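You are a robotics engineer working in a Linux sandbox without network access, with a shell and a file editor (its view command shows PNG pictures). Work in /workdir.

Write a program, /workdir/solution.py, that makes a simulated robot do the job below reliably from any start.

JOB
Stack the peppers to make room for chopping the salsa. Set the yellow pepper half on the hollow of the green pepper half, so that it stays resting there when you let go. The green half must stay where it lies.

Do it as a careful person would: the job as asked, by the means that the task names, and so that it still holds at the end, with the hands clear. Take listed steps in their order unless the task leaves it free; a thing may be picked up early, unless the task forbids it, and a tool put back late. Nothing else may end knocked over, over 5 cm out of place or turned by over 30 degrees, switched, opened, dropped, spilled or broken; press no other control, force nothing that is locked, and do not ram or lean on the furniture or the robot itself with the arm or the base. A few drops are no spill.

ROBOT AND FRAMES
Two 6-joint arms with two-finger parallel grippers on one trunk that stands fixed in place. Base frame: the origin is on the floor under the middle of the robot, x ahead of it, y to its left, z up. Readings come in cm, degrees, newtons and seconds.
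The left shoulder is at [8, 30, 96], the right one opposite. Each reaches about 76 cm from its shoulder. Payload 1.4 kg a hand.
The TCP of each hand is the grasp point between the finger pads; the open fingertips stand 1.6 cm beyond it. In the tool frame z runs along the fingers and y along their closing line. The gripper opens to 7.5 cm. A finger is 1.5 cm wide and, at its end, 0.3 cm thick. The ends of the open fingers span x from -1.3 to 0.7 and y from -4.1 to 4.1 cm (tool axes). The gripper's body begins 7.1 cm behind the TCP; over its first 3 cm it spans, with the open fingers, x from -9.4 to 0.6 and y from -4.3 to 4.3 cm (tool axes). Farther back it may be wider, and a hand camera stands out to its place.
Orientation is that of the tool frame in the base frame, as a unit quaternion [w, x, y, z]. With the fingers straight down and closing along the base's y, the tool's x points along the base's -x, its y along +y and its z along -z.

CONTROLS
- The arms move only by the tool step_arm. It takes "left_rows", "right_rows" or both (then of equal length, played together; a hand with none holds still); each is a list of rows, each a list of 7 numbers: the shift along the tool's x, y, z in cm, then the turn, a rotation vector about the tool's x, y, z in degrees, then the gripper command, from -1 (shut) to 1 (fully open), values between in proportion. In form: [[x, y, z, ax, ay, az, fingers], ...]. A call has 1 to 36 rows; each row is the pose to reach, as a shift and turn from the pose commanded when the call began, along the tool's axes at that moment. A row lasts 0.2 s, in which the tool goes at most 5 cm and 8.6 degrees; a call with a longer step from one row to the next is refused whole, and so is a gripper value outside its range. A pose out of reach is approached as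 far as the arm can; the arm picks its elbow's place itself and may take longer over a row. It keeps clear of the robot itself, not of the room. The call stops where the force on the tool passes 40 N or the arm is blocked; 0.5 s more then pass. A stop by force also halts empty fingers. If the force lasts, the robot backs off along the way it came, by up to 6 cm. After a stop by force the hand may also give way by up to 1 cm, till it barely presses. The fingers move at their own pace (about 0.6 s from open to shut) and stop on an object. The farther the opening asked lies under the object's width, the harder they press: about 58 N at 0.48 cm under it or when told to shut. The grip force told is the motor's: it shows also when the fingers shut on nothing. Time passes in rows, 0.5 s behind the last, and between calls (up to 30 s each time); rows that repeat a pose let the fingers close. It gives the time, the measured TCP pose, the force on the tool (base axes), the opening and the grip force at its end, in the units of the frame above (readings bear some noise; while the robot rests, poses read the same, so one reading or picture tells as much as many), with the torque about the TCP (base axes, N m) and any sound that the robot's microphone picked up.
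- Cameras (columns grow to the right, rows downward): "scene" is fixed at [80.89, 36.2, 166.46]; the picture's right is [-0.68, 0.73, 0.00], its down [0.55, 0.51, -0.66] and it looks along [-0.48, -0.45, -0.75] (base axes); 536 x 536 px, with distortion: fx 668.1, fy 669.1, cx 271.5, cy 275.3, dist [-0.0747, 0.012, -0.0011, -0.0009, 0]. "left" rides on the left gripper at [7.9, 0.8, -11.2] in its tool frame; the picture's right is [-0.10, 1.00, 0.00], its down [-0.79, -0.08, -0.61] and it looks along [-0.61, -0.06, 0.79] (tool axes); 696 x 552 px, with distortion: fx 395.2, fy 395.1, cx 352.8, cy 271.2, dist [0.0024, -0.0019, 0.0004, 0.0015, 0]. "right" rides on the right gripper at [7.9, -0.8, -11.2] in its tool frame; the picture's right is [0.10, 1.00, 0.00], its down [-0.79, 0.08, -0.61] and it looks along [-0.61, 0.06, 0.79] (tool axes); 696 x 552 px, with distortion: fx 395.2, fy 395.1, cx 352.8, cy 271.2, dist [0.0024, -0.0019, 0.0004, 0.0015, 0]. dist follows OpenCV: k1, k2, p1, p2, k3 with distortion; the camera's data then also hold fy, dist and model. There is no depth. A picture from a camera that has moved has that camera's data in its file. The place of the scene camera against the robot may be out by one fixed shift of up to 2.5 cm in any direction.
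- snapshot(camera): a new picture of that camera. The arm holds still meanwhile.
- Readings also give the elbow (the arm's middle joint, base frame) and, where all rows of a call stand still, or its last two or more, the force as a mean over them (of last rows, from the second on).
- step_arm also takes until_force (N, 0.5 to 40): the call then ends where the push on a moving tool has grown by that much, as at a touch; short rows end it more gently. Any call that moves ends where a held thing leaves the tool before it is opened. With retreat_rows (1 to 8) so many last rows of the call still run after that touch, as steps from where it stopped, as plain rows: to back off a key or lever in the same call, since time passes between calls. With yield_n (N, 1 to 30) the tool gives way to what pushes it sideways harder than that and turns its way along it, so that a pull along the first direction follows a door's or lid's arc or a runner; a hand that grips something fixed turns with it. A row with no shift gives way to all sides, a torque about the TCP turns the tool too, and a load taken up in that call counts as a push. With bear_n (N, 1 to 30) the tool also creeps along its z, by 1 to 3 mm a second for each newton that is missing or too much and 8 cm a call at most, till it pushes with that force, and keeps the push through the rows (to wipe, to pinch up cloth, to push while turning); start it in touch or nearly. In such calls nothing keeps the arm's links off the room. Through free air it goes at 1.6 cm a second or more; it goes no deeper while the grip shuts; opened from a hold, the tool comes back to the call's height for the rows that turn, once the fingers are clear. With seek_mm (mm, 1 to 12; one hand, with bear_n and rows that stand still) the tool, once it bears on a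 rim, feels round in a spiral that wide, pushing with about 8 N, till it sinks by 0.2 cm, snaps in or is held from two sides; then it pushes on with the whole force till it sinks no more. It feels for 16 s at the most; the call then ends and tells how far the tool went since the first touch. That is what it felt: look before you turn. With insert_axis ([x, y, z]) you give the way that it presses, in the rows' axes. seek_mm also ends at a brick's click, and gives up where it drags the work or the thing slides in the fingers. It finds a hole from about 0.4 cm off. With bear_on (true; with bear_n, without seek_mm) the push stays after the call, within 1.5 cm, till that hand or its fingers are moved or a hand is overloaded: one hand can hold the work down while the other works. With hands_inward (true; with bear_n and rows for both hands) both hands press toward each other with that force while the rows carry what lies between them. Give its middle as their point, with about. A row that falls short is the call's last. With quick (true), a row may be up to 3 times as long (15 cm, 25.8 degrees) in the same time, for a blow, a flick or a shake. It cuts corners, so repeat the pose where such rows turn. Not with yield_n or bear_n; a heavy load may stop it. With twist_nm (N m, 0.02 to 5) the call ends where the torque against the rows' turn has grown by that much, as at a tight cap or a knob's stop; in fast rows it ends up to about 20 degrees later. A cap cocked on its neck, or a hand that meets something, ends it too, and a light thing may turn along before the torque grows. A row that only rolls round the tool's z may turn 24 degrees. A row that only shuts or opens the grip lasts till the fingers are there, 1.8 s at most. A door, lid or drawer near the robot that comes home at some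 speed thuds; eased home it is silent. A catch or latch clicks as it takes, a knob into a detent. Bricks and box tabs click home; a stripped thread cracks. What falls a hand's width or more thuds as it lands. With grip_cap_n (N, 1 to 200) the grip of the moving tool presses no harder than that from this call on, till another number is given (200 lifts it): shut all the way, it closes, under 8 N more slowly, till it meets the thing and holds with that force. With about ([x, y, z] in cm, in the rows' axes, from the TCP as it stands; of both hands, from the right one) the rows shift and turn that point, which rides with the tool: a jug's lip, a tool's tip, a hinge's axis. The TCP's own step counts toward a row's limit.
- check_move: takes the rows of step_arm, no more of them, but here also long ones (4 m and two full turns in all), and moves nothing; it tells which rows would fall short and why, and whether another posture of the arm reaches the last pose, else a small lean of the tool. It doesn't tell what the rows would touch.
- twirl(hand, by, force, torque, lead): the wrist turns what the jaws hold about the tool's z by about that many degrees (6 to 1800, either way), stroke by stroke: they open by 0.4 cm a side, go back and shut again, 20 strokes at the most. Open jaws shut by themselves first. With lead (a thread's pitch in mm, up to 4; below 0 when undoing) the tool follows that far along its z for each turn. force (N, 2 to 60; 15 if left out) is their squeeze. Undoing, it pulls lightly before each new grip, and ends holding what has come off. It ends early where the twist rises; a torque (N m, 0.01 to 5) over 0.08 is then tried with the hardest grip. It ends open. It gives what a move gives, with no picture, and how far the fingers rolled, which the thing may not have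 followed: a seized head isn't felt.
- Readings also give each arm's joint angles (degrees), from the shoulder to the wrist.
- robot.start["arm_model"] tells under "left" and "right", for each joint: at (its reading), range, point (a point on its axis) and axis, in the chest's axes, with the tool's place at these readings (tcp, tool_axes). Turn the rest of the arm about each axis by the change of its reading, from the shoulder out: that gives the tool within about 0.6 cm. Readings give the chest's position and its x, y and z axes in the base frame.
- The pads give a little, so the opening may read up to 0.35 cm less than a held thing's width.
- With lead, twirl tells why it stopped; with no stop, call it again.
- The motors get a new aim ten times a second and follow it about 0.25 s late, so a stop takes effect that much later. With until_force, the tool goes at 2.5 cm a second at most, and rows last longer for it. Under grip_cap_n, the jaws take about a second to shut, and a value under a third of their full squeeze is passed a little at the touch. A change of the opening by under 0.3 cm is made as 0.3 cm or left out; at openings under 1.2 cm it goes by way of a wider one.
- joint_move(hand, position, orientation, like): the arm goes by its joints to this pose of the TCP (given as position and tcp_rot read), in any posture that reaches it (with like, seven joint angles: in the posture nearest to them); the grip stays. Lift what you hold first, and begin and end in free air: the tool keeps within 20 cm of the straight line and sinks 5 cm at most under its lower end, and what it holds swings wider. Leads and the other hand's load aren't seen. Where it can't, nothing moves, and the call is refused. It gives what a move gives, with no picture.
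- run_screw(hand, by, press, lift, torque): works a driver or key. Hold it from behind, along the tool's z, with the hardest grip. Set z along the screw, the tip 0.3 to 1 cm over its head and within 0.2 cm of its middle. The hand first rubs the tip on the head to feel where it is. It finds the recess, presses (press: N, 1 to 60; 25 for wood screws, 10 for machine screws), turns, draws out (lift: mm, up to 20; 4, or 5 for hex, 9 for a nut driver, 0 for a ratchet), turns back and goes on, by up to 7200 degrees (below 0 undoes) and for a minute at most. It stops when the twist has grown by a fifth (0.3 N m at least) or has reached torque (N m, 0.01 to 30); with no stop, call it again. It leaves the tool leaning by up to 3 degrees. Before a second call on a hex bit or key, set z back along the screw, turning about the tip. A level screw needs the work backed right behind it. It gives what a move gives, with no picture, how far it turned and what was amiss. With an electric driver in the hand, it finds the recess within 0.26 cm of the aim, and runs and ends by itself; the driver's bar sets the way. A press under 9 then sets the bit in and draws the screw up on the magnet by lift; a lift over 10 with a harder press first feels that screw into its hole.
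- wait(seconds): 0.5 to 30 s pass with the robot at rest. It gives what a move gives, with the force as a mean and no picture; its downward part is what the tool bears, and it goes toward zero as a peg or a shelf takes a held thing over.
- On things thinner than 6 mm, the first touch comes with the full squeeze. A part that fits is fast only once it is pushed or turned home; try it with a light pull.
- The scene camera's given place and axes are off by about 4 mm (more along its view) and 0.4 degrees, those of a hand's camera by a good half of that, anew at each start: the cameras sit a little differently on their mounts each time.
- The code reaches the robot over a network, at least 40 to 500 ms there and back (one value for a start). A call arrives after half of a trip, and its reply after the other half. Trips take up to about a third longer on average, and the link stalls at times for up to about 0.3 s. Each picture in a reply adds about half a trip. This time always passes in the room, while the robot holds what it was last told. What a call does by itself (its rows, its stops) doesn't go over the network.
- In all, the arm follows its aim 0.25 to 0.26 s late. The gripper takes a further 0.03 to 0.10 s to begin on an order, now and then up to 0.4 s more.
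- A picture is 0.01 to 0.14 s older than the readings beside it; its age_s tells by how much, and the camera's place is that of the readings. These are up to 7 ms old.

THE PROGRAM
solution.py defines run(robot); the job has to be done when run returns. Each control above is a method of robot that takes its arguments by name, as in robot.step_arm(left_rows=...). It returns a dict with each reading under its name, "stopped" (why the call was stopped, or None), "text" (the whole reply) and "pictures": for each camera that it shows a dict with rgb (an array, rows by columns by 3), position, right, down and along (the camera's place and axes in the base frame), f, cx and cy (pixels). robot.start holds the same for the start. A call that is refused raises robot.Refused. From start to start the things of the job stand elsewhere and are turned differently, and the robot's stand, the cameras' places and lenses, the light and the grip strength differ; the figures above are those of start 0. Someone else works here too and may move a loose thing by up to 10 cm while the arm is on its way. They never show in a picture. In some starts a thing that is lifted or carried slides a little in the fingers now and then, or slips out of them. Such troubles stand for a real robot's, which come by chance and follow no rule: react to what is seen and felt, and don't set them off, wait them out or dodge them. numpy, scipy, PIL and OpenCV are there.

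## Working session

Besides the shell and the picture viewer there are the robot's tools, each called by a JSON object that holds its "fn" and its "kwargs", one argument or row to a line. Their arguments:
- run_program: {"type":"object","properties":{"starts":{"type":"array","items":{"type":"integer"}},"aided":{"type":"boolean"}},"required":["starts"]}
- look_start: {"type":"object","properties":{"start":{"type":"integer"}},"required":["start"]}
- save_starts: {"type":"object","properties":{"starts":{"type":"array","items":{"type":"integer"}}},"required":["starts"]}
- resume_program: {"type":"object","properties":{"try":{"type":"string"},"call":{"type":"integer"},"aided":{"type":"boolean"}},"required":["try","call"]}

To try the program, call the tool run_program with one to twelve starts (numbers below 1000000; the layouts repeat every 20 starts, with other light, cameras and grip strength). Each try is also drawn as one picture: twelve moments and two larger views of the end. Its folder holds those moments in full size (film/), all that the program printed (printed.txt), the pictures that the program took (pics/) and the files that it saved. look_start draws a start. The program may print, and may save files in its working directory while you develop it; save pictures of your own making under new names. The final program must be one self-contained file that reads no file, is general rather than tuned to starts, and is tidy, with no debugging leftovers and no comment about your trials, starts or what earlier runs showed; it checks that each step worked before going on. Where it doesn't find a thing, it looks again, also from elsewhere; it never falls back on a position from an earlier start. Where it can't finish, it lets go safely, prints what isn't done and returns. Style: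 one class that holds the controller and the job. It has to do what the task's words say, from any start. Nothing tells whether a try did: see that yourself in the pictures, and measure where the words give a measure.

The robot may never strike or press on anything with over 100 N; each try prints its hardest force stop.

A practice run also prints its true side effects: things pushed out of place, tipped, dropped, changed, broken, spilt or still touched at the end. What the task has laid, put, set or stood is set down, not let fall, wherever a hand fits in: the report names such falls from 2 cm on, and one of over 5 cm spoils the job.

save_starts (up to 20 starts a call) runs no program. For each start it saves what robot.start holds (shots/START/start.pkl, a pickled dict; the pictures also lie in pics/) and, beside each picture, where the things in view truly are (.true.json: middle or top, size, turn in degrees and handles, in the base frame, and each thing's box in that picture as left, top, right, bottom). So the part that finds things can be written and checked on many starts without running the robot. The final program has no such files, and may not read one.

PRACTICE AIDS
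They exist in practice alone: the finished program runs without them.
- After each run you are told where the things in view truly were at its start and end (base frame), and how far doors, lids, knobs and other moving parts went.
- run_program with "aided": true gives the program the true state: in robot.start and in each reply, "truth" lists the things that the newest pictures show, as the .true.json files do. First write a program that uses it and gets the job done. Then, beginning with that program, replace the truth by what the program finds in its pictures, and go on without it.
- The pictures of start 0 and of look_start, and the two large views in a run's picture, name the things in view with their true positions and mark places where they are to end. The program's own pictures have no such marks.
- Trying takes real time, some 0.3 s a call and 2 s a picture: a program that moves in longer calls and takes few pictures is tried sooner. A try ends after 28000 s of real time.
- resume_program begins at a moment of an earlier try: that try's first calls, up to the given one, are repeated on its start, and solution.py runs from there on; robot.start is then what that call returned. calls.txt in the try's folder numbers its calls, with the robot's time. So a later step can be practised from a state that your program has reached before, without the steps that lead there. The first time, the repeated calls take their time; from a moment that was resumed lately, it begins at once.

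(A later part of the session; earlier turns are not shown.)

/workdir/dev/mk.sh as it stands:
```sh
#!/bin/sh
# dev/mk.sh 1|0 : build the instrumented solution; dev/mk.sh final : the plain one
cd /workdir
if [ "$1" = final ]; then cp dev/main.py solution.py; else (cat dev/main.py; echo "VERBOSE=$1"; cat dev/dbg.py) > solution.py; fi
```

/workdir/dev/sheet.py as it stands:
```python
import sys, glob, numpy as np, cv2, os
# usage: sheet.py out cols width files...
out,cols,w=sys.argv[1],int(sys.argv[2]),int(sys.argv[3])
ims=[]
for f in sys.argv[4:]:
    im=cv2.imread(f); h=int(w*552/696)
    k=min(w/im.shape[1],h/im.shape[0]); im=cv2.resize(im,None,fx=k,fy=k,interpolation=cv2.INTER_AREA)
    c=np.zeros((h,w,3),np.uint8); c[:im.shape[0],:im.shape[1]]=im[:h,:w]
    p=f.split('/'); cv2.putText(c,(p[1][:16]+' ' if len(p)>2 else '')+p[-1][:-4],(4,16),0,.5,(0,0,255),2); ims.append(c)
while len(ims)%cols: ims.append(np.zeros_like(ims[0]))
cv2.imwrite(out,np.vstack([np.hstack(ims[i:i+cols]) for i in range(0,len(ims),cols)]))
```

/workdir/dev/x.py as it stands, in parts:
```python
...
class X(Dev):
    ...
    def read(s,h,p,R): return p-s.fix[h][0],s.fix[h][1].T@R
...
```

```bash
cd /workdir; sed -i 's/\btrial\b/placed/g' dev/main.py; grep -n "placed" dev/main.py; awk 'length>120{print FILENAME": "FNR}' dev/main.py; sh dev/mk.sh final; python3 -c "import ast;ast.parse(open('solution.py').read())"; cmp dev/main.py solution.py && tail -22 solution.py
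```

```text
387:        mapped, placed = self.speckles(self.map, grid), dict(view)
389:            pairs = grid[:, 0] + GRID * self.pair_up(self.speckles(placed, grid), mapped, reach)
396:            guess = inv(placed["pose"])
397:            _, turn, shift = cv2.solvePnP(true, self.project(placed, seen), view["lens"], view["dist"],
401:            placed["pose"] = inv(found)
405:        view["pose"] = placed["pose"]
        self.hand = self.held = None
        self.halves.pop("yellow", None)

    def run(self):
        views = []
        for count in range(MOVES + 1):
            try:
                self.survey(views)
                if self.is_stacked():
                    print("The yellow half rests on the hollow of the green half.")
                    return
                if count < MOVES:
                    views = [self.move()]
            except self.troubles as problem:
                print(f"A step failed: {problem}.")
                views = []
                self.recover()
        print("Not done: the yellow half is not seen to rest on the green half.")


def run(robot):
    PepperStacker(robot).run()
```

{"fn": "run_program", "kwargs": {
  "starts": [51000,52001,53002,54003,55004,56005,57006,58007,59008,60009,61010,62011]
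}}

```text
start 51000: the program ran to its end; ended at 122 s after 64 calls; force stops 0; side effects: none; picture: runs/043_start51000/film.png
truly, at the start (base frame, cm): yellow pepper half middle [50.3, 12.1, 91.5], turned -176.0 degrees; green pepper half middle [52.2, -13.9, 91.8], turned -53.0 degrees; kitchen scale middle [54.0, -72.0, 90.9], turned -86.0 degrees; teaspoon middle [46.0, 70.0, 90.7], turned -82.0 degrees
truly, at the end (base frame, cm): yellow pepper half middle [52.3, -13.6, 94.6], turned -76.0 degrees; green pepper half middle [52.3, -13.9, 91.8], turned -52.0 degrees; teaspoon middle [46.0, 70.0, 90.7], turned -82.0 degrees; kitchen scale tare button middle [45.8, -78.1, 91.9], slid to -0.0 (shut 0.0, open 0.2); pastry brush middle [54.0, 72.0, 90.6], turned -75.0 degrees; kitchen scale middle [54.0, -72.0, 90.9], turned -86.0 degrees
truly, parts that move: kitchen scale tare button slides from 0 (shut) to 2 (open) mm: -0 at the start, -0 to -0 on the way, -0 at the end
The yellow half rests on the hollow of the green half.

start 52001: the program ran to its end; ended at 66 s after 30 calls; force stops 0; side effects: none; picture: runs/043_start52001/film.png
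truly, at the start (base frame, cm): yellow pepper half middle [53.6, 23.0, 91.5], turned 10.0 degrees; green pepper half middle [45.3, -3.7, 91.8], turned -73.0 degrees; kitchen scale tare button middle [45.8, -73.1, 91.9], slid to -0.0 (shut 0.0, open 0.2); kitchen scale middle [54.0, -67.0, 90.9], turned -86.0 degrees
truly, at the end (base frame, cm): yellow pepper half middle [45.6, -4.3, 94.6], turned 20.0 degrees; green pepper half middle [45.3, -3.9, 91.8], turned -75.0 degrees; kitchen scale tare button middle [45.8, -73.1, 91.9], slid to -0.0 (shut 0.0, open 0.2); kitchen scale middle [54.0, -67.0, 90.9], turned -86.0 degrees; top pan unit pan drawer middle [54.6, -65.4, 77.0], slid to 0.0 (shut 0.0, open 47.5)
truly, parts that move: kitchen scale tare button slides from 0 (shut) to 2 (open) mm: -0 at the start, -0 to -0 on the way, -0 at the end; top pan unit pan drawer slides from 0 (shut) to 475 (open) mm: 0 at the start, 0 to 0 on the way, 0 at the end
The yellow half rests on the hollow of the green half.

start 53002: the program ran to its end; ended at 59 s after 31 calls; force stops 0; side effects: none; picture: runs/043_start53002/film.png
truly, at the start (base frame, cm): yellow pepper half middle [59.3, 23.6, 91.5], turned -118.0 degrees; green pepper half middle [57.1, 0.5, 91.8], turned 46.0 degrees; left middle cupboard door middle [39.9, 32.2, 50.5], turned to 0.0 degrees (shut 0.0, open 108.0); right middle cupboard door middle [39.9, -12.6, 50.5], turned to 0.0 degrees (shut 0.0, open 108.0)
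truly, at the end (base frame, cm): yellow pepper half middle [57.0, 0.5, 94.6], turned -119.0 degrees; green pepper half middle [57.1, 0.5, 91.8], turned 46.0 degrees; kitchen scale tare button middle [50.8, -78.1, 91.9], slid to -0.0 (shut 0.0, open 0.2); kitchen scale middle [59.0, -72.0, 90.9], turned -86.0 degrees
truly, parts that move: left middle cupboard door turns from 0 (shut) to 108 (open) degrees: 0 at the start, 0 to 0 on the way, 0 at the end; right middle cupboard door turns from 0 (shut) to 108 (open) degrees: 0 at the start, 0 to 0 on the way, 0 at the end; kitchen scale tare button slides from 0 (shut) to 2 (open) mm: -0 at the start, -0 to -0 on the way, -0 at the end
The yellow half rests on the hollow of the green half.

start 54003: the program ran to its end; ended at 99 s after 53 calls; force stops 0; side effects: none; picture: runs/043_start54003/film.png
truly, at the start (base frame, cm): yellow pepper half middle [67.0, 7.4, 91.5], turned -58.0 degrees; green pepper half middle [54.4, -10.9, 91.8], turned -76.0 degrees; right middle cupboard door middle [49.9, -27.6, 50.5], turned to 0.0 degrees (shut 0.0, open 108.0); left middle cupboard door middle [49.9, 17.2, 50.5], turned to 0.0 degrees (shut 0.0, open 108.0)
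truly, at the end (base frame, cm): yellow pepper half middle [54.5, -11.0, 94.6], turned -66.0 degrees; green pepper half middle [54.4, -10.9, 91.8], turned -76.0 degrees
truly, parts that move: right middle cupboard door turns from 0 (shut) to 108 (open) degrees: 0 at the start, 0 to 0 on the way, 0 at the end; left middle cupboard door turns from 0 (shut) to 108 (open) degrees: 0 at the start, 0 to 0 on the way, 0 at the end
The yellow half rests on the hollow of the green half.

start 55004: the program ran to its end; ended at 61 s after 30 calls; force stops 0; side effects: none; picture: runs/043_start55004/film.png
truly, at the start (base frame, cm): yellow pepper half middle [53.6, 27.6, 91.5], turned 70.0 degrees; green pepper half middle [51.4, 4.4, 91.8], turned -120.0 degrees; kitchen scale tare button middle [45.8, -73.1, 91.9], slid to -0.0 (shut 0.0, open 0.2); kitchen scale middle [54.0, -67.0, 90.9], turned -86.0 degrees; top pan unit pan drawer middle [54.6, -65.4, 77.0], slid to 0.0 (shut 0.0, open 47.5)
truly, at the end (base frame, cm): yellow pepper half middle [51.6, 4.2, 94.6], turned 70.0 degrees; green pepper half middle [51.5, 4.4, 91.8], turned -120.0 degrees; kitchen scale middle [54.0, -67.0, 90.9], turned -86.0 degrees; top pan unit pan drawer middle [54.6, -65.4, 77.0], slid to 0.0 (shut 0.0, open 47.5)
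truly, parts that move: kitchen scale tare button slides from 0 (shut) to 2 (open) mm: -0 at the start, -0 to -0 on the way, -0 at the end; top pan unit pan drawer slides from 0 (shut) to 475 (open) mm: 0 at the start, 0 to 0 on the way, 0 at the end
The yellow half rests on the hollow of the green half.

start 56005: the program ran to its end; ended at 57 s after 30 calls; force stops 0; side effects: none; picture: runs/043_start56005/film.png
truly, at the start (base frame, cm): yellow pepper half middle [49.9, 24.7, 91.5], turned -53.0 degrees; green pepper half middle [42.4, -13.4, 91.8], turned -24.0 degrees; kitchen scale middle [54.0, -72.0, 90.9], turned -86.0 degrees; teaspoon middle [46.0, 70.0, 90.7], turned -82.0 degrees
truly, at the end (base frame, cm): yellow pepper half middle [43.3, -14.0, 94.7], turned -125.0 degrees; green pepper half middle [42.4, -13.6, 91.8], turned -25.0 degrees; teaspoon middle [46.0, 70.0, 90.7], turned -82.0 degrees; kitchen scale tare button middle [45.8, -78.1, 91.9], slid to -0.0 (shut 0.0, open 0.2); pastry brush middle [54.0, 72.0, 90.6], turned -75.0 degrees; kitchen scale middle [54.0, -72.0, 90.9], turned -86.0 degrees
truly, parts that move: kitchen scale tare button slides from 0 (shut) to 2 (open) mm: -0 at the start, -0 to -0 on the way, -0 at the end
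The yellow half rests on the hollow of the green half.

start 57006: the program ran to its end; ended at 103 s after 54 calls; force stops 0; side effects: none; picture: runs/043_start57006/film.png
truly, at the start (base frame, cm): yellow pepper half middle [42.1, 14.8, 91.5], turned -91.0 degrees; green pepper half middle [50.8, -10.8, 91.8], turned -83.0 degrees; kitchen scale middle [54.0, -72.0, 90.9], turned -86.0 degrees
truly, at the end (base frame, cm): yellow pepper half middle [51.0, -10.6, 94.7], turned -49.0 degrees; green pepper half middle [50.8, -10.8, 91.8], turned -83.0 degrees; teaspoon middle [46.0, 70.0, 90.7], turned -82.0 degrees; kitchen scale tare button middle [45.8, -78.1, 91.9], slid to -0.0 (shut 0.0, open 0.2); pastry brush middle [54.0, 72.0, 90.6], turned -75.0 degrees; kitchen scale middle [54.0, -72.0, 90.9], turned -86.0 degrees
truly, parts that move: kitchen scale tare button slides from 0 (shut) to 2 (open) mm: -0 at the start, -0 to -0 on the way, -0 at the end
The yellow half rests on the hollow of the green half.

start 58007: the program ran to its end; ended at 95 s after 48 calls; force stops 0; side effects: none; picture: runs/043_start58007/film.png
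truly, at the start (base frame, cm): yellow pepper half middle [50.8, 6.8, 91.5], turned 162.0 degrees; green pepper half middle [48.7, -7.5, 91.8], turned 12.0 degrees; kitchen scale tare button middle [45.8, -83.1, 91.9], slid to -0.0 (shut 0.0, open 0.2); pastry brush middle [54.0, 67.0, 90.6], turned -75.0 degrees; kitchen scale middle [54.0, -77.0, 90.9], turned -86.0 degrees
truly, at the end (base frame, cm): yellow pepper half middle [48.7, -7.4, 94.6], turned 128.0 degrees; green pepper half middle [48.7, -7.5, 91.8], turned 12.0 degrees; pastry brush middle [54.0, 67.0, 90.6], turned -75.0 degrees; kitchen scale tare button middle [45.8, -83.1, 91.9], slid to -0.0 (shut 0.0, open 0.2); kitchen scale middle [54.0, -77.0, 90.9], turned -86.0 degrees
truly, parts that move: kitchen scale tare button slides from 0 (shut) to 2 (open) mm: -0 at the start, -0 to -0 on the way, -0 at the end
The yellow half rests on the hollow of the green half.

start 59008: the program ran to its end; ended at 58 s after 32 calls; force stops 0; side effects: none; picture: runs/043_start59008/film.png
truly, at the start (base frame, cm): yellow pepper half middle [42.6, 5.7, 91.5], turned -174.0 degrees; green pepper half middle [44.0, -7.8, 91.8], turned 171.0 degrees; kitchen scale middle [54.0, -72.0, 90.9], turned -86.0 degrees
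truly, at the end (base frame, cm): yellow pepper half middle [43.7, -7.9, 94.7], turned -145.0 degrees; green pepper half middle [44.0, -7.8, 91.8], turned 171.0 degrees; kitchen scale tare button middle [45.8, -78.1, 91.9], slid to -0.0 (shut 0.0, open 0.2); kitchen scale middle [54.0, -72.0, 90.9], turned -86.0 degrees
truly, parts that move: kitchen scale tare button slides from 0 (shut) to 2 (open) mm: -0 at the start, -0 to -0 on the way, -0 at the end
The yellow half rests on the hollow of the green half.

start 60009: the program ran to its end; ended at 59 s after 31 calls; force stops 0; side effects: none; picture: runs/043_start60009/film.png
truly, at the start (base frame, cm): yellow pepper half middle [52.5, 27.4, 91.5], turned -78.0 degrees; green pepper half middle [43.8, 1.3, 91.8], turned -97.0 degrees; kitchen scale tare button middle [45.8, -73.1, 91.9], slid to -0.0 (shut 0.0, open 0.2); kitchen scale middle [54.0, -67.0, 90.9], turned -86.0 degrees; top pan unit pan drawer middle [54.6, -65.4, 77.0], slid to 0.0 (shut 0.0, open 47.5)
truly, at the end (base frame, cm): yellow pepper half middle [44.0, 1.2, 94.6], turned -107.0 degrees; green pepper half middle [43.8, 1.3, 91.8], turned -97.0 degrees; kitchen scale middle [54.0, -67.0, 90.9], turned -86.0 degrees; top pan unit pan drawer middle [54.6, -65.4, 77.0], slid to 0.0 (shut 0.0, open 47.5)
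truly, parts that move: kitchen scale tare button slides from 0 (shut) to 2 (open) mm: -0 at the start, -0 to -0 on the way, -0 at the end; top pan unit pan drawer slides from 0 (shut) to 475 (open) mm: 0 at the start, 0 to 0 on the way, 0 at the end
The yellow half rests on the hollow of the green half.

start 61010: the program ran to its end; ended at 67 s after 34 calls; force stops 0; side effects: none; picture: runs/043_start61010/film.png
truly, at the start (base frame, cm): yellow pepper half middle [49.0, 8.3, 91.5], turned 105.0 degrees; green pepper half middle [47.8, -17.4, 91.8], turned -148.0 degrees; kitchen scale middle [54.0, -72.0, 90.9], turned -86.0 degrees
truly, at the end (base frame, cm): yellow pepper half middle [47.9, -17.4, 94.6], turned 106.0 degrees; green pepper half middle [47.8, -17.5, 91.8], turned -147.0 degrees; kitchen scale tare button middle [45.8, -78.1, 91.9], slid to -0.0 (shut 0.0, open 0.2); pastry brush middle [54.0, 72.0, 90.6], turned -75.0 degrees; kitchen scale middle [54.0, -72.0, 90.9], turned -86.0 degrees
truly, parts that move: kitchen scale tare button slides from 0 (shut) to 2 (open) mm: -0 at the start, -0 to -0 on the way, -0 at the end
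The yellow half rests on the hollow of the green half.

start 62011: the program ran to its end; ended at 64 s after 34 calls; force stops 0; side effects: none; picture: runs/043_start62011/film.png
truly, at the start (base frame, cm): yellow pepper half middle [38.6, 9.4, 91.5], turned 156.0 degrees; green pepper half middle [40.7, -2.1, 91.8], turned 58.0 degrees; kitchen scale middle [54.0, -72.0, 90.9], turned -86.0 degrees
truly, at the end (base frame, cm): yellow pepper half middle [40.5, -2.0, 94.6], turned 156.0 degrees; green pepper half middle [40.7, -2.1, 91.8], turned 58.0 degrees; kitchen scale tare button middle [45.8, -78.1, 91.9], slid to -0.0 (shut 0.0, open 0.2); pastry brush middle [54.0, 72.0, 90.6], turned -75.0 degrees; kitchen scale middle [54.0, -72.0, 90.9], turned -86.0 degrees
truly, parts that move: kitchen scale tare button slides from 0 (shut) to 2 (open) mm: -0 at the start, -0 to -0 on the way, -0 at the end
The yellow half rests on the hollow of the green half.
```

View /workdir/runs/043_start56005/film.png

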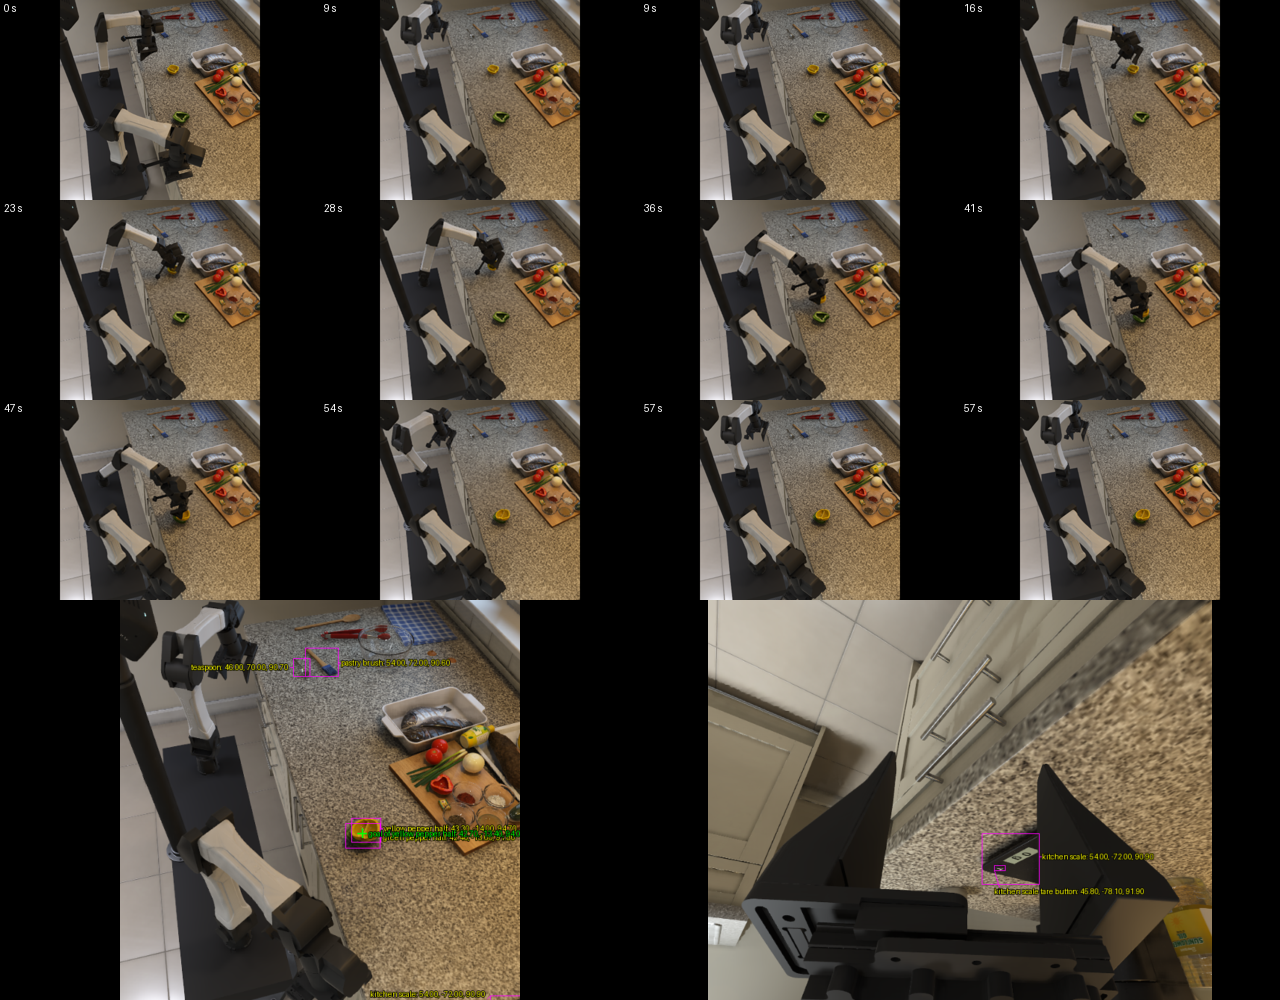

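```bash
cd /workdir; python3 dev/sheet.py dev/s.png 3 520 $(ls runs/043_start56005/pics/*left.png | tail -3); ls runs/043_start56005/pics/*.png | tail -5
```

```text
runs/043_start56005/pics/019_left.png
runs/043_start56005/pics/024_left.png
runs/043_start56005/pics/027_left.png
runs/043_start56005/pics/034_left.png
runs/043_start56005/pics/038_scene.png
```

View /workdir/dev/s.png

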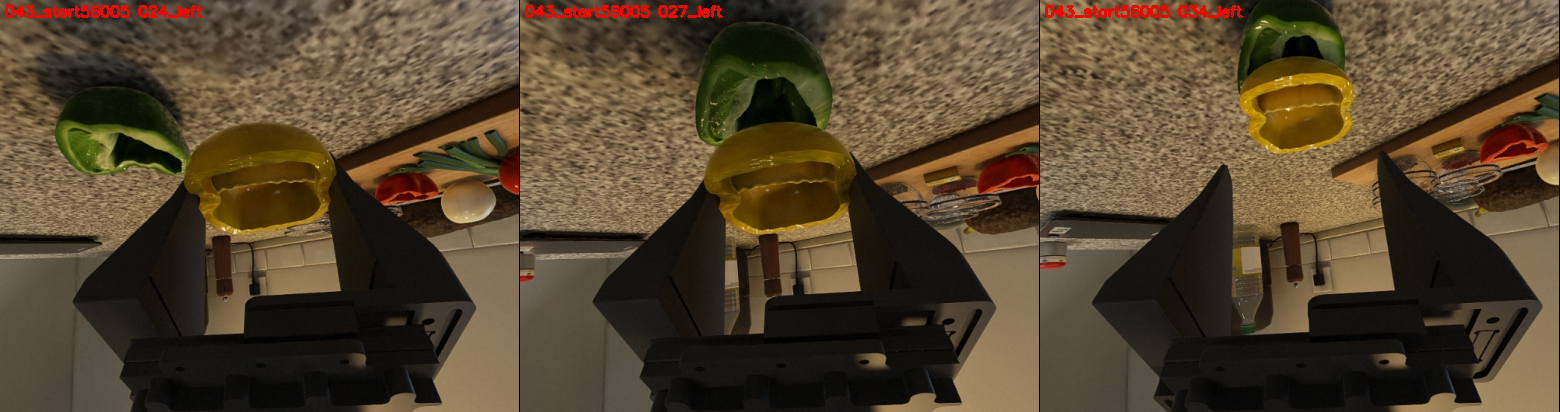

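{"fn": "run_program", "kwargs": {
  "starts": [63012,64013,65014,66015,67016,68017,69018,70019,71000,72003,73006,74007]
}}

```text
start 63012: the program ran to its end; ended at 97 s after 57 calls; force stops 0; side effects: none; picture: runs/044_start63012/film.png
truly, at the start (base frame, cm): yellow pepper half middle [57.4, 0.7, 91.5], turned 103.0 degrees; green pepper half middle [46.4, -3.3, 91.8], turned 71.0 degrees; left middle cupboard door middle [39.9, 27.2, 50.5], turned to 0.0 degrees (shut 0.0, open 108.0); right middle cupboard door middle [39.9, -17.6, 50.5], turned to 0.0 degrees (shut 0.0, open 108.0); pepper bowl middle [73.7, -20.8, 93.7], turned -90.0 degrees; stock cube middle [72.9, -14.4, 92.3], turned -90.0 degrees
truly, at the end (base frame, cm): yellow pepper half middle [46.3, -3.2, 94.7], turned 102.0 degrees; green pepper half middle [46.5, -3.2, 91.8], turned 71.0 degrees; kitchen scale tare button middle [50.8, -83.1, 91.9], slid to -0.0 (shut 0.0, open 0.2)
truly, parts that move: left middle cupboard door turns from 0 (shut) to 108 (open) degrees: 0 at the start, 0 to 0 on the way, 0 at the end; right middle cupboard door turns from 0 (shut) to 108 (open) degrees: 0 at the start, 0 to 0 on the way, 0 at the end; kitchen scale tare button slides from 0 (shut) to 2 (open) mm: -0 at the start, -0 to -0 on the way, -0 at the end
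The yellow half rests on the hollow of the green half.

start 64013: the program ran to its end; ended at 71 s after 32 calls; force stops 0; side effects: none; picture: runs/044_start64013/film.png
truly, at the start (base frame, cm): yellow pepper half middle [52.8, 4.8, 91.5], turned -145.0 degrees; green pepper half middle [47.3, -10.7, 91.8], turned 147.0 degrees; teaspoon middle [51.0, 65.0, 90.7], turned -82.0 degrees; left middle cupboard door middle [39.9, 27.2, 50.5], turned to 0.0 degrees (shut 0.0, open 108.0); right middle cupboard door middle [39.9, -17.6, 50.5], turned to 0.0 degrees (shut 0.0, open 108.0); pepper bowl middle [73.7, -20.8, 93.7], turned -90.0 degrees
truly, at the end (base frame, cm): yellow pepper half middle [47.4, -10.9, 94.6], turned -136.0 degrees; green pepper half middle [47.3, -10.7, 91.8], turned 147.0 degrees; teaspoon middle [51.0, 65.0, 90.7], turned -82.0 degrees; pastry brush middle [59.0, 67.0, 90.6], turned -75.0 degrees; kitchen scale tare button middle [50.8, -83.1, 91.9], slid to -0.0 (shut 0.0, open 0.2)
truly, parts that move: left middle cupboard door turns from 0 (shut) to 108 (open) degrees: 0 at the start, 0 to 0 on the way, 0 at the end; right middle cupboard door turns from 0 (shut) to 108 (open) degrees: 0 at the start, 0 to 0 on the way, 0 at the end; kitchen scale tare button slides from 0 (shut) to 2 (open) mm: -0 at the start, -0 to -0 on the way, -0 at the end
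The yellow half rests on the hollow of the green half.

start 65014: the program ran to its end; ended at 94 s after 54 calls; force stops 0; side effects: none; picture: runs/044_start65014/film.png
truly, at the start (base frame, cm): yellow pepper half middle [51.2, 9.0, 91.5], turned -146.0 degrees; green pepper half middle [45.3, -18.6, 91.8], turned -85.0 degrees; pastry brush middle [54.0, 67.0, 90.6], turned -75.0 degrees; kitchen scale middle [54.0, -77.0, 90.9], turned -86.0 degrees
truly, at the end (base frame, cm): yellow pepper half middle [45.8, -18.4, 94.7], turned -87.0 degrees; green pepper half middle [45.3, -18.6, 91.8], turned -86.0 degrees; teaspoon middle [46.0, 65.0, 90.7], turned -82.0 degrees; pastry brush middle [54.0, 67.0, 90.6], turned -75.0 degrees; kitchen scale tare button middle [45.8, -83.1, 91.9], slid to -0.0 (shut 0.0, open 0.2); kitchen scale middle [54.0, -77.0, 90.9], turned -86.0 degrees
truly, parts that move: kitchen scale tare button slides from 0 (shut) to 2 (open) mm: -0 at the start, -0 to -0 on the way, -0 at the end
The yellow half rests on the hollow of the green half.

start 66015: the program ran to its end; ended at 57 s after 31 calls; force stops 0; side effects: none; picture: runs/044_start66015/film.png
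truly, at the start (base frame, cm): yellow pepper half middle [36.3, 13.4, 91.5], turned 177.0 degrees; green pepper half middle [40.2, -8.6, 91.8], turned -73.0 degrees; kitchen scale middle [54.0, -72.0, 90.9], turned -86.0 degrees
truly, at the end (base frame, cm): yellow pepper half middle [40.9, -9.4, 94.7], turned -165.0 degrees; green pepper half middle [40.3, -8.6, 91.8], turned -73.0 degrees; kitchen scale tare button middle [45.8, -78.1, 91.9], slid to -0.0 (shut 0.0, open 0.2); kitchen scale middle [54.0, -72.0, 90.9], turned -86.0 degrees
truly, parts that move: kitchen scale tare button slides from 0 (shut) to 2 (open) mm: -0 at the start, -0 to -0 on the way, -0 at the end
The yellow half rests on the hollow of the green half.

start 67016: the program ran to its end; ended at 112 s after 61 calls; force stops 0; side effects: none; picture: runs/044_start67016/film.png
truly, at the start (base frame, cm): yellow pepper half middle [51.1, 10.7, 91.5], turned 75.0 degrees; green pepper half middle [50.8, -19.3, 91.8], turned 94.0 degrees; right middle cupboard door middle [44.9, -22.6, 50.5], turned to 0.0 degrees (shut 0.0, open 108.0); left middle cupboard door middle [44.9, 22.2, 50.5], turned to 0.0 degrees (shut 0.0, open 108.0)
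truly, at the end (base frame, cm): yellow pepper half middle [50.7, -19.2, 94.6], turned 99.0 degrees; green pepper half middle [50.8, -19.2, 91.8], turned 96.0 degrees
truly, parts that move: right middle cupboard door turns from 0 (shut) to 108 (open) degrees: 0 at the start, 0 to 0 on the way, 0 at the end; left middle cupboard door turns from 0 (shut) to 108 (open) degrees: 0 at the start, 0 to 0 on the way, 0 at the end
The yellow half rests on the hollow of the green half.

start 68017: the program ran to its end; ended at 90 s after 39 calls; force stops 0; side effects: none; picture: runs/044_start68017/film.png
truly, at the start (base frame, cm): yellow pepper half middle [57.8, 15.0, 91.5], turned 69.0 degrees; green pepper half middle [49.7, -11.1, 91.8], turned 130.0 degrees; left middle cupboard door middle [44.9, 32.2, 50.5], turned to 0.0 degrees (shut 0.0, open 108.0); right middle cupboard door middle [44.9, -12.6, 50.5], turned to 0.0 degrees (shut 0.0, open 108.0)
truly, at the end (base frame, cm): yellow pepper half middle [49.6, -11.4, 94.6], turned 57.0 degrees; green pepper half middle [49.7, -11.1, 91.8], turned 129.0 degrees; teaspoon middle [56.0, 70.0, 90.7], turned -82.0 degrees; kitchen scale tare button middle [55.8, -78.1, 91.9], slid to -0.0 (shut 0.0, open 0.2)
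truly, parts that move: left middle cupboard door turns from 0 (shut) to 108 (open) degrees: 0 at the start, 0 to 0 on the way, 0 at the end; right middle cupboard door turns from 0 (shut) to 108 (open) degrees: 0 at the start, 0 to 0 on the way, 0 at the end; kitchen scale tare button slides from 0 (shut) to 2 (open) mm: -0 at the start, -0 to -0 on the way, -0 at the end
The yellow half rests on the hollow of the green half.

start 69018: the program ran to its end; ended at 104 s after 55 calls; force stops 0; side effects: none; picture: runs/044_start69018/film.png
truly, at the start (base frame, cm): yellow pepper half middle [63.2, 7.2, 91.5], turned -56.0 degrees; green pepper half middle [50.2, -21.4, 91.8], turned -145.0 degrees; teaspoon middle [61.0, 55.0, 90.7], turned -82.0 degrees; pastry brush middle [69.0, 57.0, 90.6], turned -75.0 degrees; left middle cupboard door middle [49.9, 17.2, 50.5], turned to 0.0 degrees (shut 0.0, open 108.0); right middle cupboard door middle [49.9, -27.6, 50.5], turned to 0.0 degrees (shut 0.0, open 108.0)
truly, at the end (base frame, cm): yellow pepper half middle [50.3, -21.3, 94.6], turned -55.0 degrees; green pepper half middle [50.2, -21.4, 91.8], turned -145.0 degrees; teaspoon middle [61.0, 55.0, 90.7], turned -82.0 degrees
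truly, parts that move: left middle cupboard door turns from 0 (shut) to 108 (open) degrees: 0 at the start, 0 to 0 on the way, 0 at the end; right middle cupboard door turns from 0 (shut) to 108 (open) degrees: 0 at the start, 0 to 0 on the way, 0 at the end
The yellow half rests on the hollow of the green half.

start 70019: the program ran to its end; ended at 53 s after 29 calls; force stops 0; side effects: none; picture: runs/044_start70019/film.png
truly, at the start (base frame, cm): yellow pepper half middle [48.1, 1.3, 91.5], turned 58.0 degrees; green pepper half middle [43.8, -14.6, 91.8], turned 164.0 degrees; kitchen scale tare button middle [45.8, -83.1, 91.9], slid to -0.0 (shut 0.0, open 0.2); pastry brush middle [54.0, 67.0, 90.6], turned -75.0 degrees
truly, at the end (base frame, cm): yellow pepper half middle [43.8, -14.9, 94.7], turned 37.0 degrees; green pepper half middle [43.7, -14.7, 91.8], turned 163.0 degrees; kitchen scale tare button middle [45.8, -83.1, 91.9], slid to -0.0 (shut 0.0, open 0.2); kitchen scale middle [54.0, -77.0, 90.9], turned -86.0 degrees
truly, parts that move: kitchen scale tare button slides from 0 (shut) to 2 (open) mm: -0 at the start, -0 to -0 on the way, -0 at the end
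The yellow half rests on the hollow of the green half.

start 71000: the program ran to its end; ended at 116 s after 58 calls; force stops 0; side effects: none; picture: runs/044_start71000/film.png
truly, at the start (base frame, cm): yellow pepper half middle [50.3, 12.1, 91.5], turned -176.0 degrees; green pepper half middle [52.2, -13.9, 91.8], turned -53.0 degrees; kitchen scale middle [54.0, -72.0, 90.9], turned -86.0 degrees
truly, at the end (base frame, cm): yellow pepper half middle [52.4, -13.7, 94.6], turned -56.0 degrees; green pepper half middle [52.3, -13.8, 91.8], turned -53.0 degrees; teaspoon middle [46.0, 70.0, 90.7], turned -82.0 degrees; kitchen scale tare button middle [45.8, -78.1, 91.9], slid to -0.0 (shut 0.0, open 0.2); kitchen scale middle [54.0, -72.0, 90.9], turned -86.0 degrees; pastry brush middle [54.0, 72.0, 90.6], turned -75.0 degrees
truly, parts that move: kitchen scale tare button slides from 0 (shut) to 2 (open) mm: -0 at the start, -0 to -0 on the way, -0 at the end
The yellow half rests on the hollow of the green half.

start 72003: the program ran to its end; ended at 103 s after 56 calls; force stops 0; side effects: none; picture: runs/044_start72003/film.png
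truly, at the start (base frame, cm): yellow pepper half middle [67.0, 7.4, 91.5], turned -58.0 degrees; green pepper half middle [54.4, -10.9, 91.8], turned -76.0 degrees; teaspoon middle [61.0, 55.0, 90.7], turned -82.0 degrees; pastry brush middle [69.0, 57.0, 90.6], turned -75.0 degrees; right middle cupboard door middle [49.9, -27.6, 50.5], turned to 0.0 degrees (shut 0.0, open 108.0); left middle cupboard door middle [49.9, 17.2, 50.5], turned to 0.0 degrees (shut 0.0, open 108.0); stock cube middle [82.9, -24.4, 92.3], turned -90.0 degrees; pepper bowl middle [83.7, -30.8, 93.7], turned -90.0 degrees
truly, at the end (base frame, cm): yellow pepper half middle [54.4, -10.9, 94.6], turned -81.0 degrees; green pepper half middle [54.4, -11.0, 91.8], turned -75.0 degrees; teaspoon middle [61.0, 55.0, 90.7], turned -82.0 degrees
truly, parts that move: right middle cupboard door turns from 0 (shut) to 108 (open) degrees: 0 at the start, 0 to 0 on the way, 0 at the end; left middle cupboard door turns from 0 (shut) to 108 (open) degrees: 0 at the start, 0 to 0 on the way, 0 at the end
The yellow half rests on the hollow of the green half.

start 73006: the program ran to its end; ended at 98 s after 61 calls; force stops 0; side effects: none; picture: runs/044_start73006/film.png
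truly, at the start (base frame, cm): yellow pepper half middle [42.1, 14.8, 91.5], turned -91.0 degrees; green pepper half middle [50.8, -10.8, 91.8], turned -83.0 degrees; kitchen scale middle [54.0, -72.0, 90.9], turned -86.0 degrees
truly, at the end (base frame, cm): yellow pepper half middle [50.9, -10.8, 94.7], turned -53.0 degrees; green pepper half middle [50.8, -10.8, 91.8], turned -83.0 degrees; teaspoon middle [46.0, 70.0, 90.7], turned -82.0 degrees; kitchen scale tare button middle [45.8, -78.1, 91.9], slid to -0.0 (shut 0.0, open 0.2); pastry brush middle [54.0, 72.0, 90.6], turned -75.0 degrees; kitchen scale middle [54.0, -72.0, 90.9], turned -86.0 degrees
truly, parts that move: kitchen scale tare button slides from 0 (shut) to 2 (open) mm: -0 at the start, -0 to -0 on the way, -0 at the end
The yellow half rests on the hollow of the green half.

start 74007: the program ran to its end; ended at 110 s after 50 calls; force stops 0; side effects: none; picture: runs/044_start74007/film.png
truly, at the start (base frame, cm): yellow pepper half middle [50.8, 6.8, 91.5], turned 162.0 degrees; green pepper half middle [48.7, -7.5, 91.8], turned 12.0 degrees; pastry brush middle [54.0, 67.0, 90.6], turned -75.0 degrees; kitchen scale middle [54.0, -77.0, 90.9], turned -86.0 degrees
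truly, at the end (base frame, cm): yellow pepper half middle [48.8, -7.3, 94.6], turned 126.0 degrees; green pepper half middle [48.7, -7.5, 91.8], turned 12.0 degrees; teaspoon middle [46.0, 65.0, 90.7], turned -82.0 degrees; pastry brush middle [54.0, 67.0, 90.6], turned -75.0 degrees; kitchen scale tare button middle [45.8, -83.1, 91.9], slid to -0.0 (shut 0.0, open 0.2); kitchen scale middle [54.0, -77.0, 90.9], turned -86.0 degrees
truly, parts that move: kitchen scale tare button slides from 0 (shut) to 2 (open) mm: -0 at the start, -0 to -0 on the way, -0 at the end
The yellow half rests on the hollow of the green half.
```

```bash
cd /workdir; cp dev/main.py dev/main_v044.py; sh dev/mk.sh 1
```

```text
(no output)
```

{"fn": "run_program", "kwargs": {
  "starts": [56005,66015],
  "aided": true
}}

```text
start 56005: the program ran to its end; ended at 56 s after 30 calls; force stops 0; side effects: none; picture: runs/045_start56005/film.png
truly, at the start (base frame, cm): yellow pepper half middle [49.9, 24.7, 91.5], turned -53.0 degrees; green pepper half middle [42.4, -13.4, 91.8], turned -24.0 degrees; kitchen scale middle [54.0, -72.0, 90.9], turned -86.0 degrees; teaspoon middle [46.0, 70.0, 90.7], turned -82.0 degrees
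truly, at the end (base frame, cm): yellow pepper half middle [42.8, -13.5, 94.7], turned -124.0 degrees; green pepper half middle [42.4, -13.5, 91.8], turned -23.0 degrees; teaspoon middle [46.0, 70.0, 90.7], turned -82.0 degrees; kitchen scale tare button middle [45.8, -78.1, 91.9], slid to -0.0 (shut 0.0, open 0.2); pastry brush middle [54.0, 72.0, 90.6], turned -75.0 degrees; kitchen scale middle [54.0, -72.0, 90.9], turned -86.0 degrees
truly, parts that move: kitchen scale tare button slides from 0 (shut) to 2 (open) mm: -0 at the start, -0 to -0 on the way, -0 at the end
The yellow half rests on the hollow of the green half.

start 66015: the program ran to its end; ended at 57 s after 31 calls; force stops 0; side effects: none; picture: runs/045_start66015/film.png
truly, at the start (base frame, cm): yellow pepper half middle [36.3, 13.4, 91.5], turned 177.0 degrees; green pepper half middle [40.2, -8.6, 91.8], turned -73.0 degrees; kitchen scale middle [54.0, -72.0, 90.9], turned -86.0 degrees
truly, at the end (base frame, cm): yellow pepper half middle [40.8, -9.3, 94.7], turned -165.0 degrees; green pepper half middle [40.3, -8.6, 91.8], turned -73.0 degrees; kitchen scale tare button middle [45.8, -78.1, 91.9], slid to -0.0 (shut 0.0, open 0.2); kitchen scale middle [54.0, -72.0, 90.9], turned -86.0 degrees
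truly, parts that move: kitchen scale tare button slides from 0 (shut) to 2 (open) mm: -0 at the start, -0 to -0 on the way, -0 at the end
The yellow half rests on the hollow of the green half.
```

```bash
cd /workdir; sh dev/mk.sh final; for s in 56005 66015; do grep PLAN runs/045_start$s/log.txt | tail -1; tail -17 runs/045_start$s/log.txt | grep -v look | cut -c1-175; echo; done
```

```text
[5|15.5] PLAN left stack ypr [ 36.57 -40.     0.  ] slack 5.7 
[18|37.0]   mv l 2 tool [45.22 -3.22 97.56] lag [-0.06  0.39 -0.18] gap 6.26 8.1 F [-5.2, 5.6, -2.5] 
[19|37.0] track yellow True ['l'] mid [45.71 -3.1  96.81] yaw -121 tilt 5 iou [0.97] | TRUE [44.5, -4.8, 96.7] -123.0 6
[20|40.1]   mv l 9 tool [ 43.69 -11.16  97.39] lag [-0.03  0.33 -0.01] gap 6.26 8.2 F [-5.2, 7.0, -3.7] 
[21|40.1] track yellow True ['l'] mid [ 44.08 -11.26  96.63] yaw -122 tilt 6 iou [0.96] | TRUE [42.9, -12.9, 96.6] -123.0 6
[21|40.1] track green True ['l'] mid [ 43.72 -11.96  91.8 ] yaw -24 tilt 0 iou [0.96] | TRUE [42.4, -13.4, 91.8] -24.0 0
[22|42.0]   mv l 3 tool [ 43.69 -11.69  96.09] lag [-0.05  0.26  0.49] gap 6.26 7.9 F [1.1, -0.8, 2.6] 
[23|42.8]   mv l 1 tool [ 43.78 -11.83  95.49] lag [0.02 0.04 0.4 ] gap 6.26 7.8 F [2.3, -2.7, 1.7] 
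[24|44.2]   mv l 4 tool [ 43.77 -11.83  95.47] lag [0.01 0.04 0.38] gap 7.46 0.1 F [-0.8, 3.0, -0.4] 
[25|45.6]   mv l 4 tool [ 43.59 -11.58  98.04] lag [0.12 0.12 0.08] gap 7.46 0.1 F [-2.5, 4.1, -1.9] 
[26|47.2]   mv l 5 tool [ 41.14 -10.28 101.78] lag [ 0.27 -0.11 -1.02] gap 7.46 0.1 F [1.8, -0.1, -1.8] 
[29|55.4]   mv l 32 tool [ 21.46  56.24 101.24] lag [ 0.01 -0.17 -0.14] gap 7.46 0.0 F [-0.8, -4.2, -4.6] 
[30|55.4] track green True ['l', 's'] mid [ 43.65 -11.92  91.8 ] yaw -21 tilt 0 iou [0.94 0.98] | TRUE [42.4, -13.5, 91.8] -23.0 0
[30|55.4] track yellow True ['l', 's'] mid [ 44.15 -12.01  94.64] yaw -124 tilt 6 iou [0.96 0.92] | TRUE [42.8, -13.5, 94.7] -124.0 5
>>> The yellow half rests on the hollow of the green half.

[6|19.1] PLAN left stack ypr [-94.86 -35.     0.  ] slack 5.6 
[19|37.9]   mv l 2 tool [39.76 -1.15 97.8 ] lag [-0.12  0.24 -0.24] gap 6.35 7.3 F [-5.2, 3.7, -3.2] 
[20|37.9] track yellow True ['l'] mid [39.8  -1.33 96.66] yaw -165 tilt 11 iou [0.97] | TRUE [38.9, -0.8, 96.5] -165.0 15
[21|40.9]   mv l 9 tool [41.32 -9.02 97.74] lag [-0.03  0.25 -0.07] gap 6.35 6.9 F [-6.1, 5.4, -3.7] 
[22|40.9] track yellow True ['l'] mid [41.55 -9.37 96.6 ] yaw -166 tilt 11 iou [0.96] | TRUE [40.6, -8.8, 96.5] -165.0 15
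[22|40.9] track green True ['l'] mid [41.12 -9.5  91.8 ] yaw -72 tilt 0 iou [0.96] | TRUE [40.2, -8.6, 91.8] -73.0 0
[23|42.9]   mv l 3 tool [41.39 -9.31 96.4 ] lag [-0.04  0.13  0.33] gap 6.35 7.0 F [1.0, -0.6, 1.4] 
[24|43.7]   mv l 1 tool [41.53 -9.43 95.97] lag [ 0.09 -0.1   0.29] gap 6.35 7.2 F [3.0, -1.7, 2.5] 
[25|45.7]   mv l 4 tool [41.57 -9.4  95.98] lag [ 0.13 -0.07  0.3 ] gap 7.45 0.0 F [0.6, 0.6, 0.6] 
[26|47.1]   mv l 4 tool [41.33 -9.02 98.63] lag [-0.03  0.05  0.03] gap 7.45 0.1 F [-5.5, 6.2, -4.2] 
[27|48.6]   mv l 5 tool [ 40.7   -6.87 102.8 ] lag [ 0.03 -0.15 -1.08] gap 7.45 0.0 F [0.1, 0.2, -2.2] 
[30|57.2]   mv l 34 tool [ 20.88  53.08 101.76] lag [-0.03 -0.29 -0.07] gap 7.45 0.1 F [-1.9, -2.5, -3.2] 
[31|57.2] track green True ['l', 's'] mid [41.16 -9.53 91.8 ] yaw -72 tilt 0 iou [0.97 0.98] | TRUE [40.3, -8.6, 91.8] -73.0 0
[31|57.2] track yellow True ['l', 's'] mid [ 41.74 -10.12  94.74] yaw -166 tilt 8 iou [0.97 0.93] | TRUE [40.8, -9.3, 94.7] -165.0 8
>>> The yellow half rests on the hollow of the green half.
```

```bash
cd /workdir; cmp solution.py dev/main_v044.py && cmp solution.py runs/044_start74007/solution.py && echo same; wc -l solution.py; grep -n "print(" solution.py
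```

```text
same
864 solution.py
852:                    print("The yellow half rests on the hollow of the green half.")
857:                print(f"A step failed: {problem}.")
860:        print("Not done: the yellow half is not seen to rest on the green half.")
```

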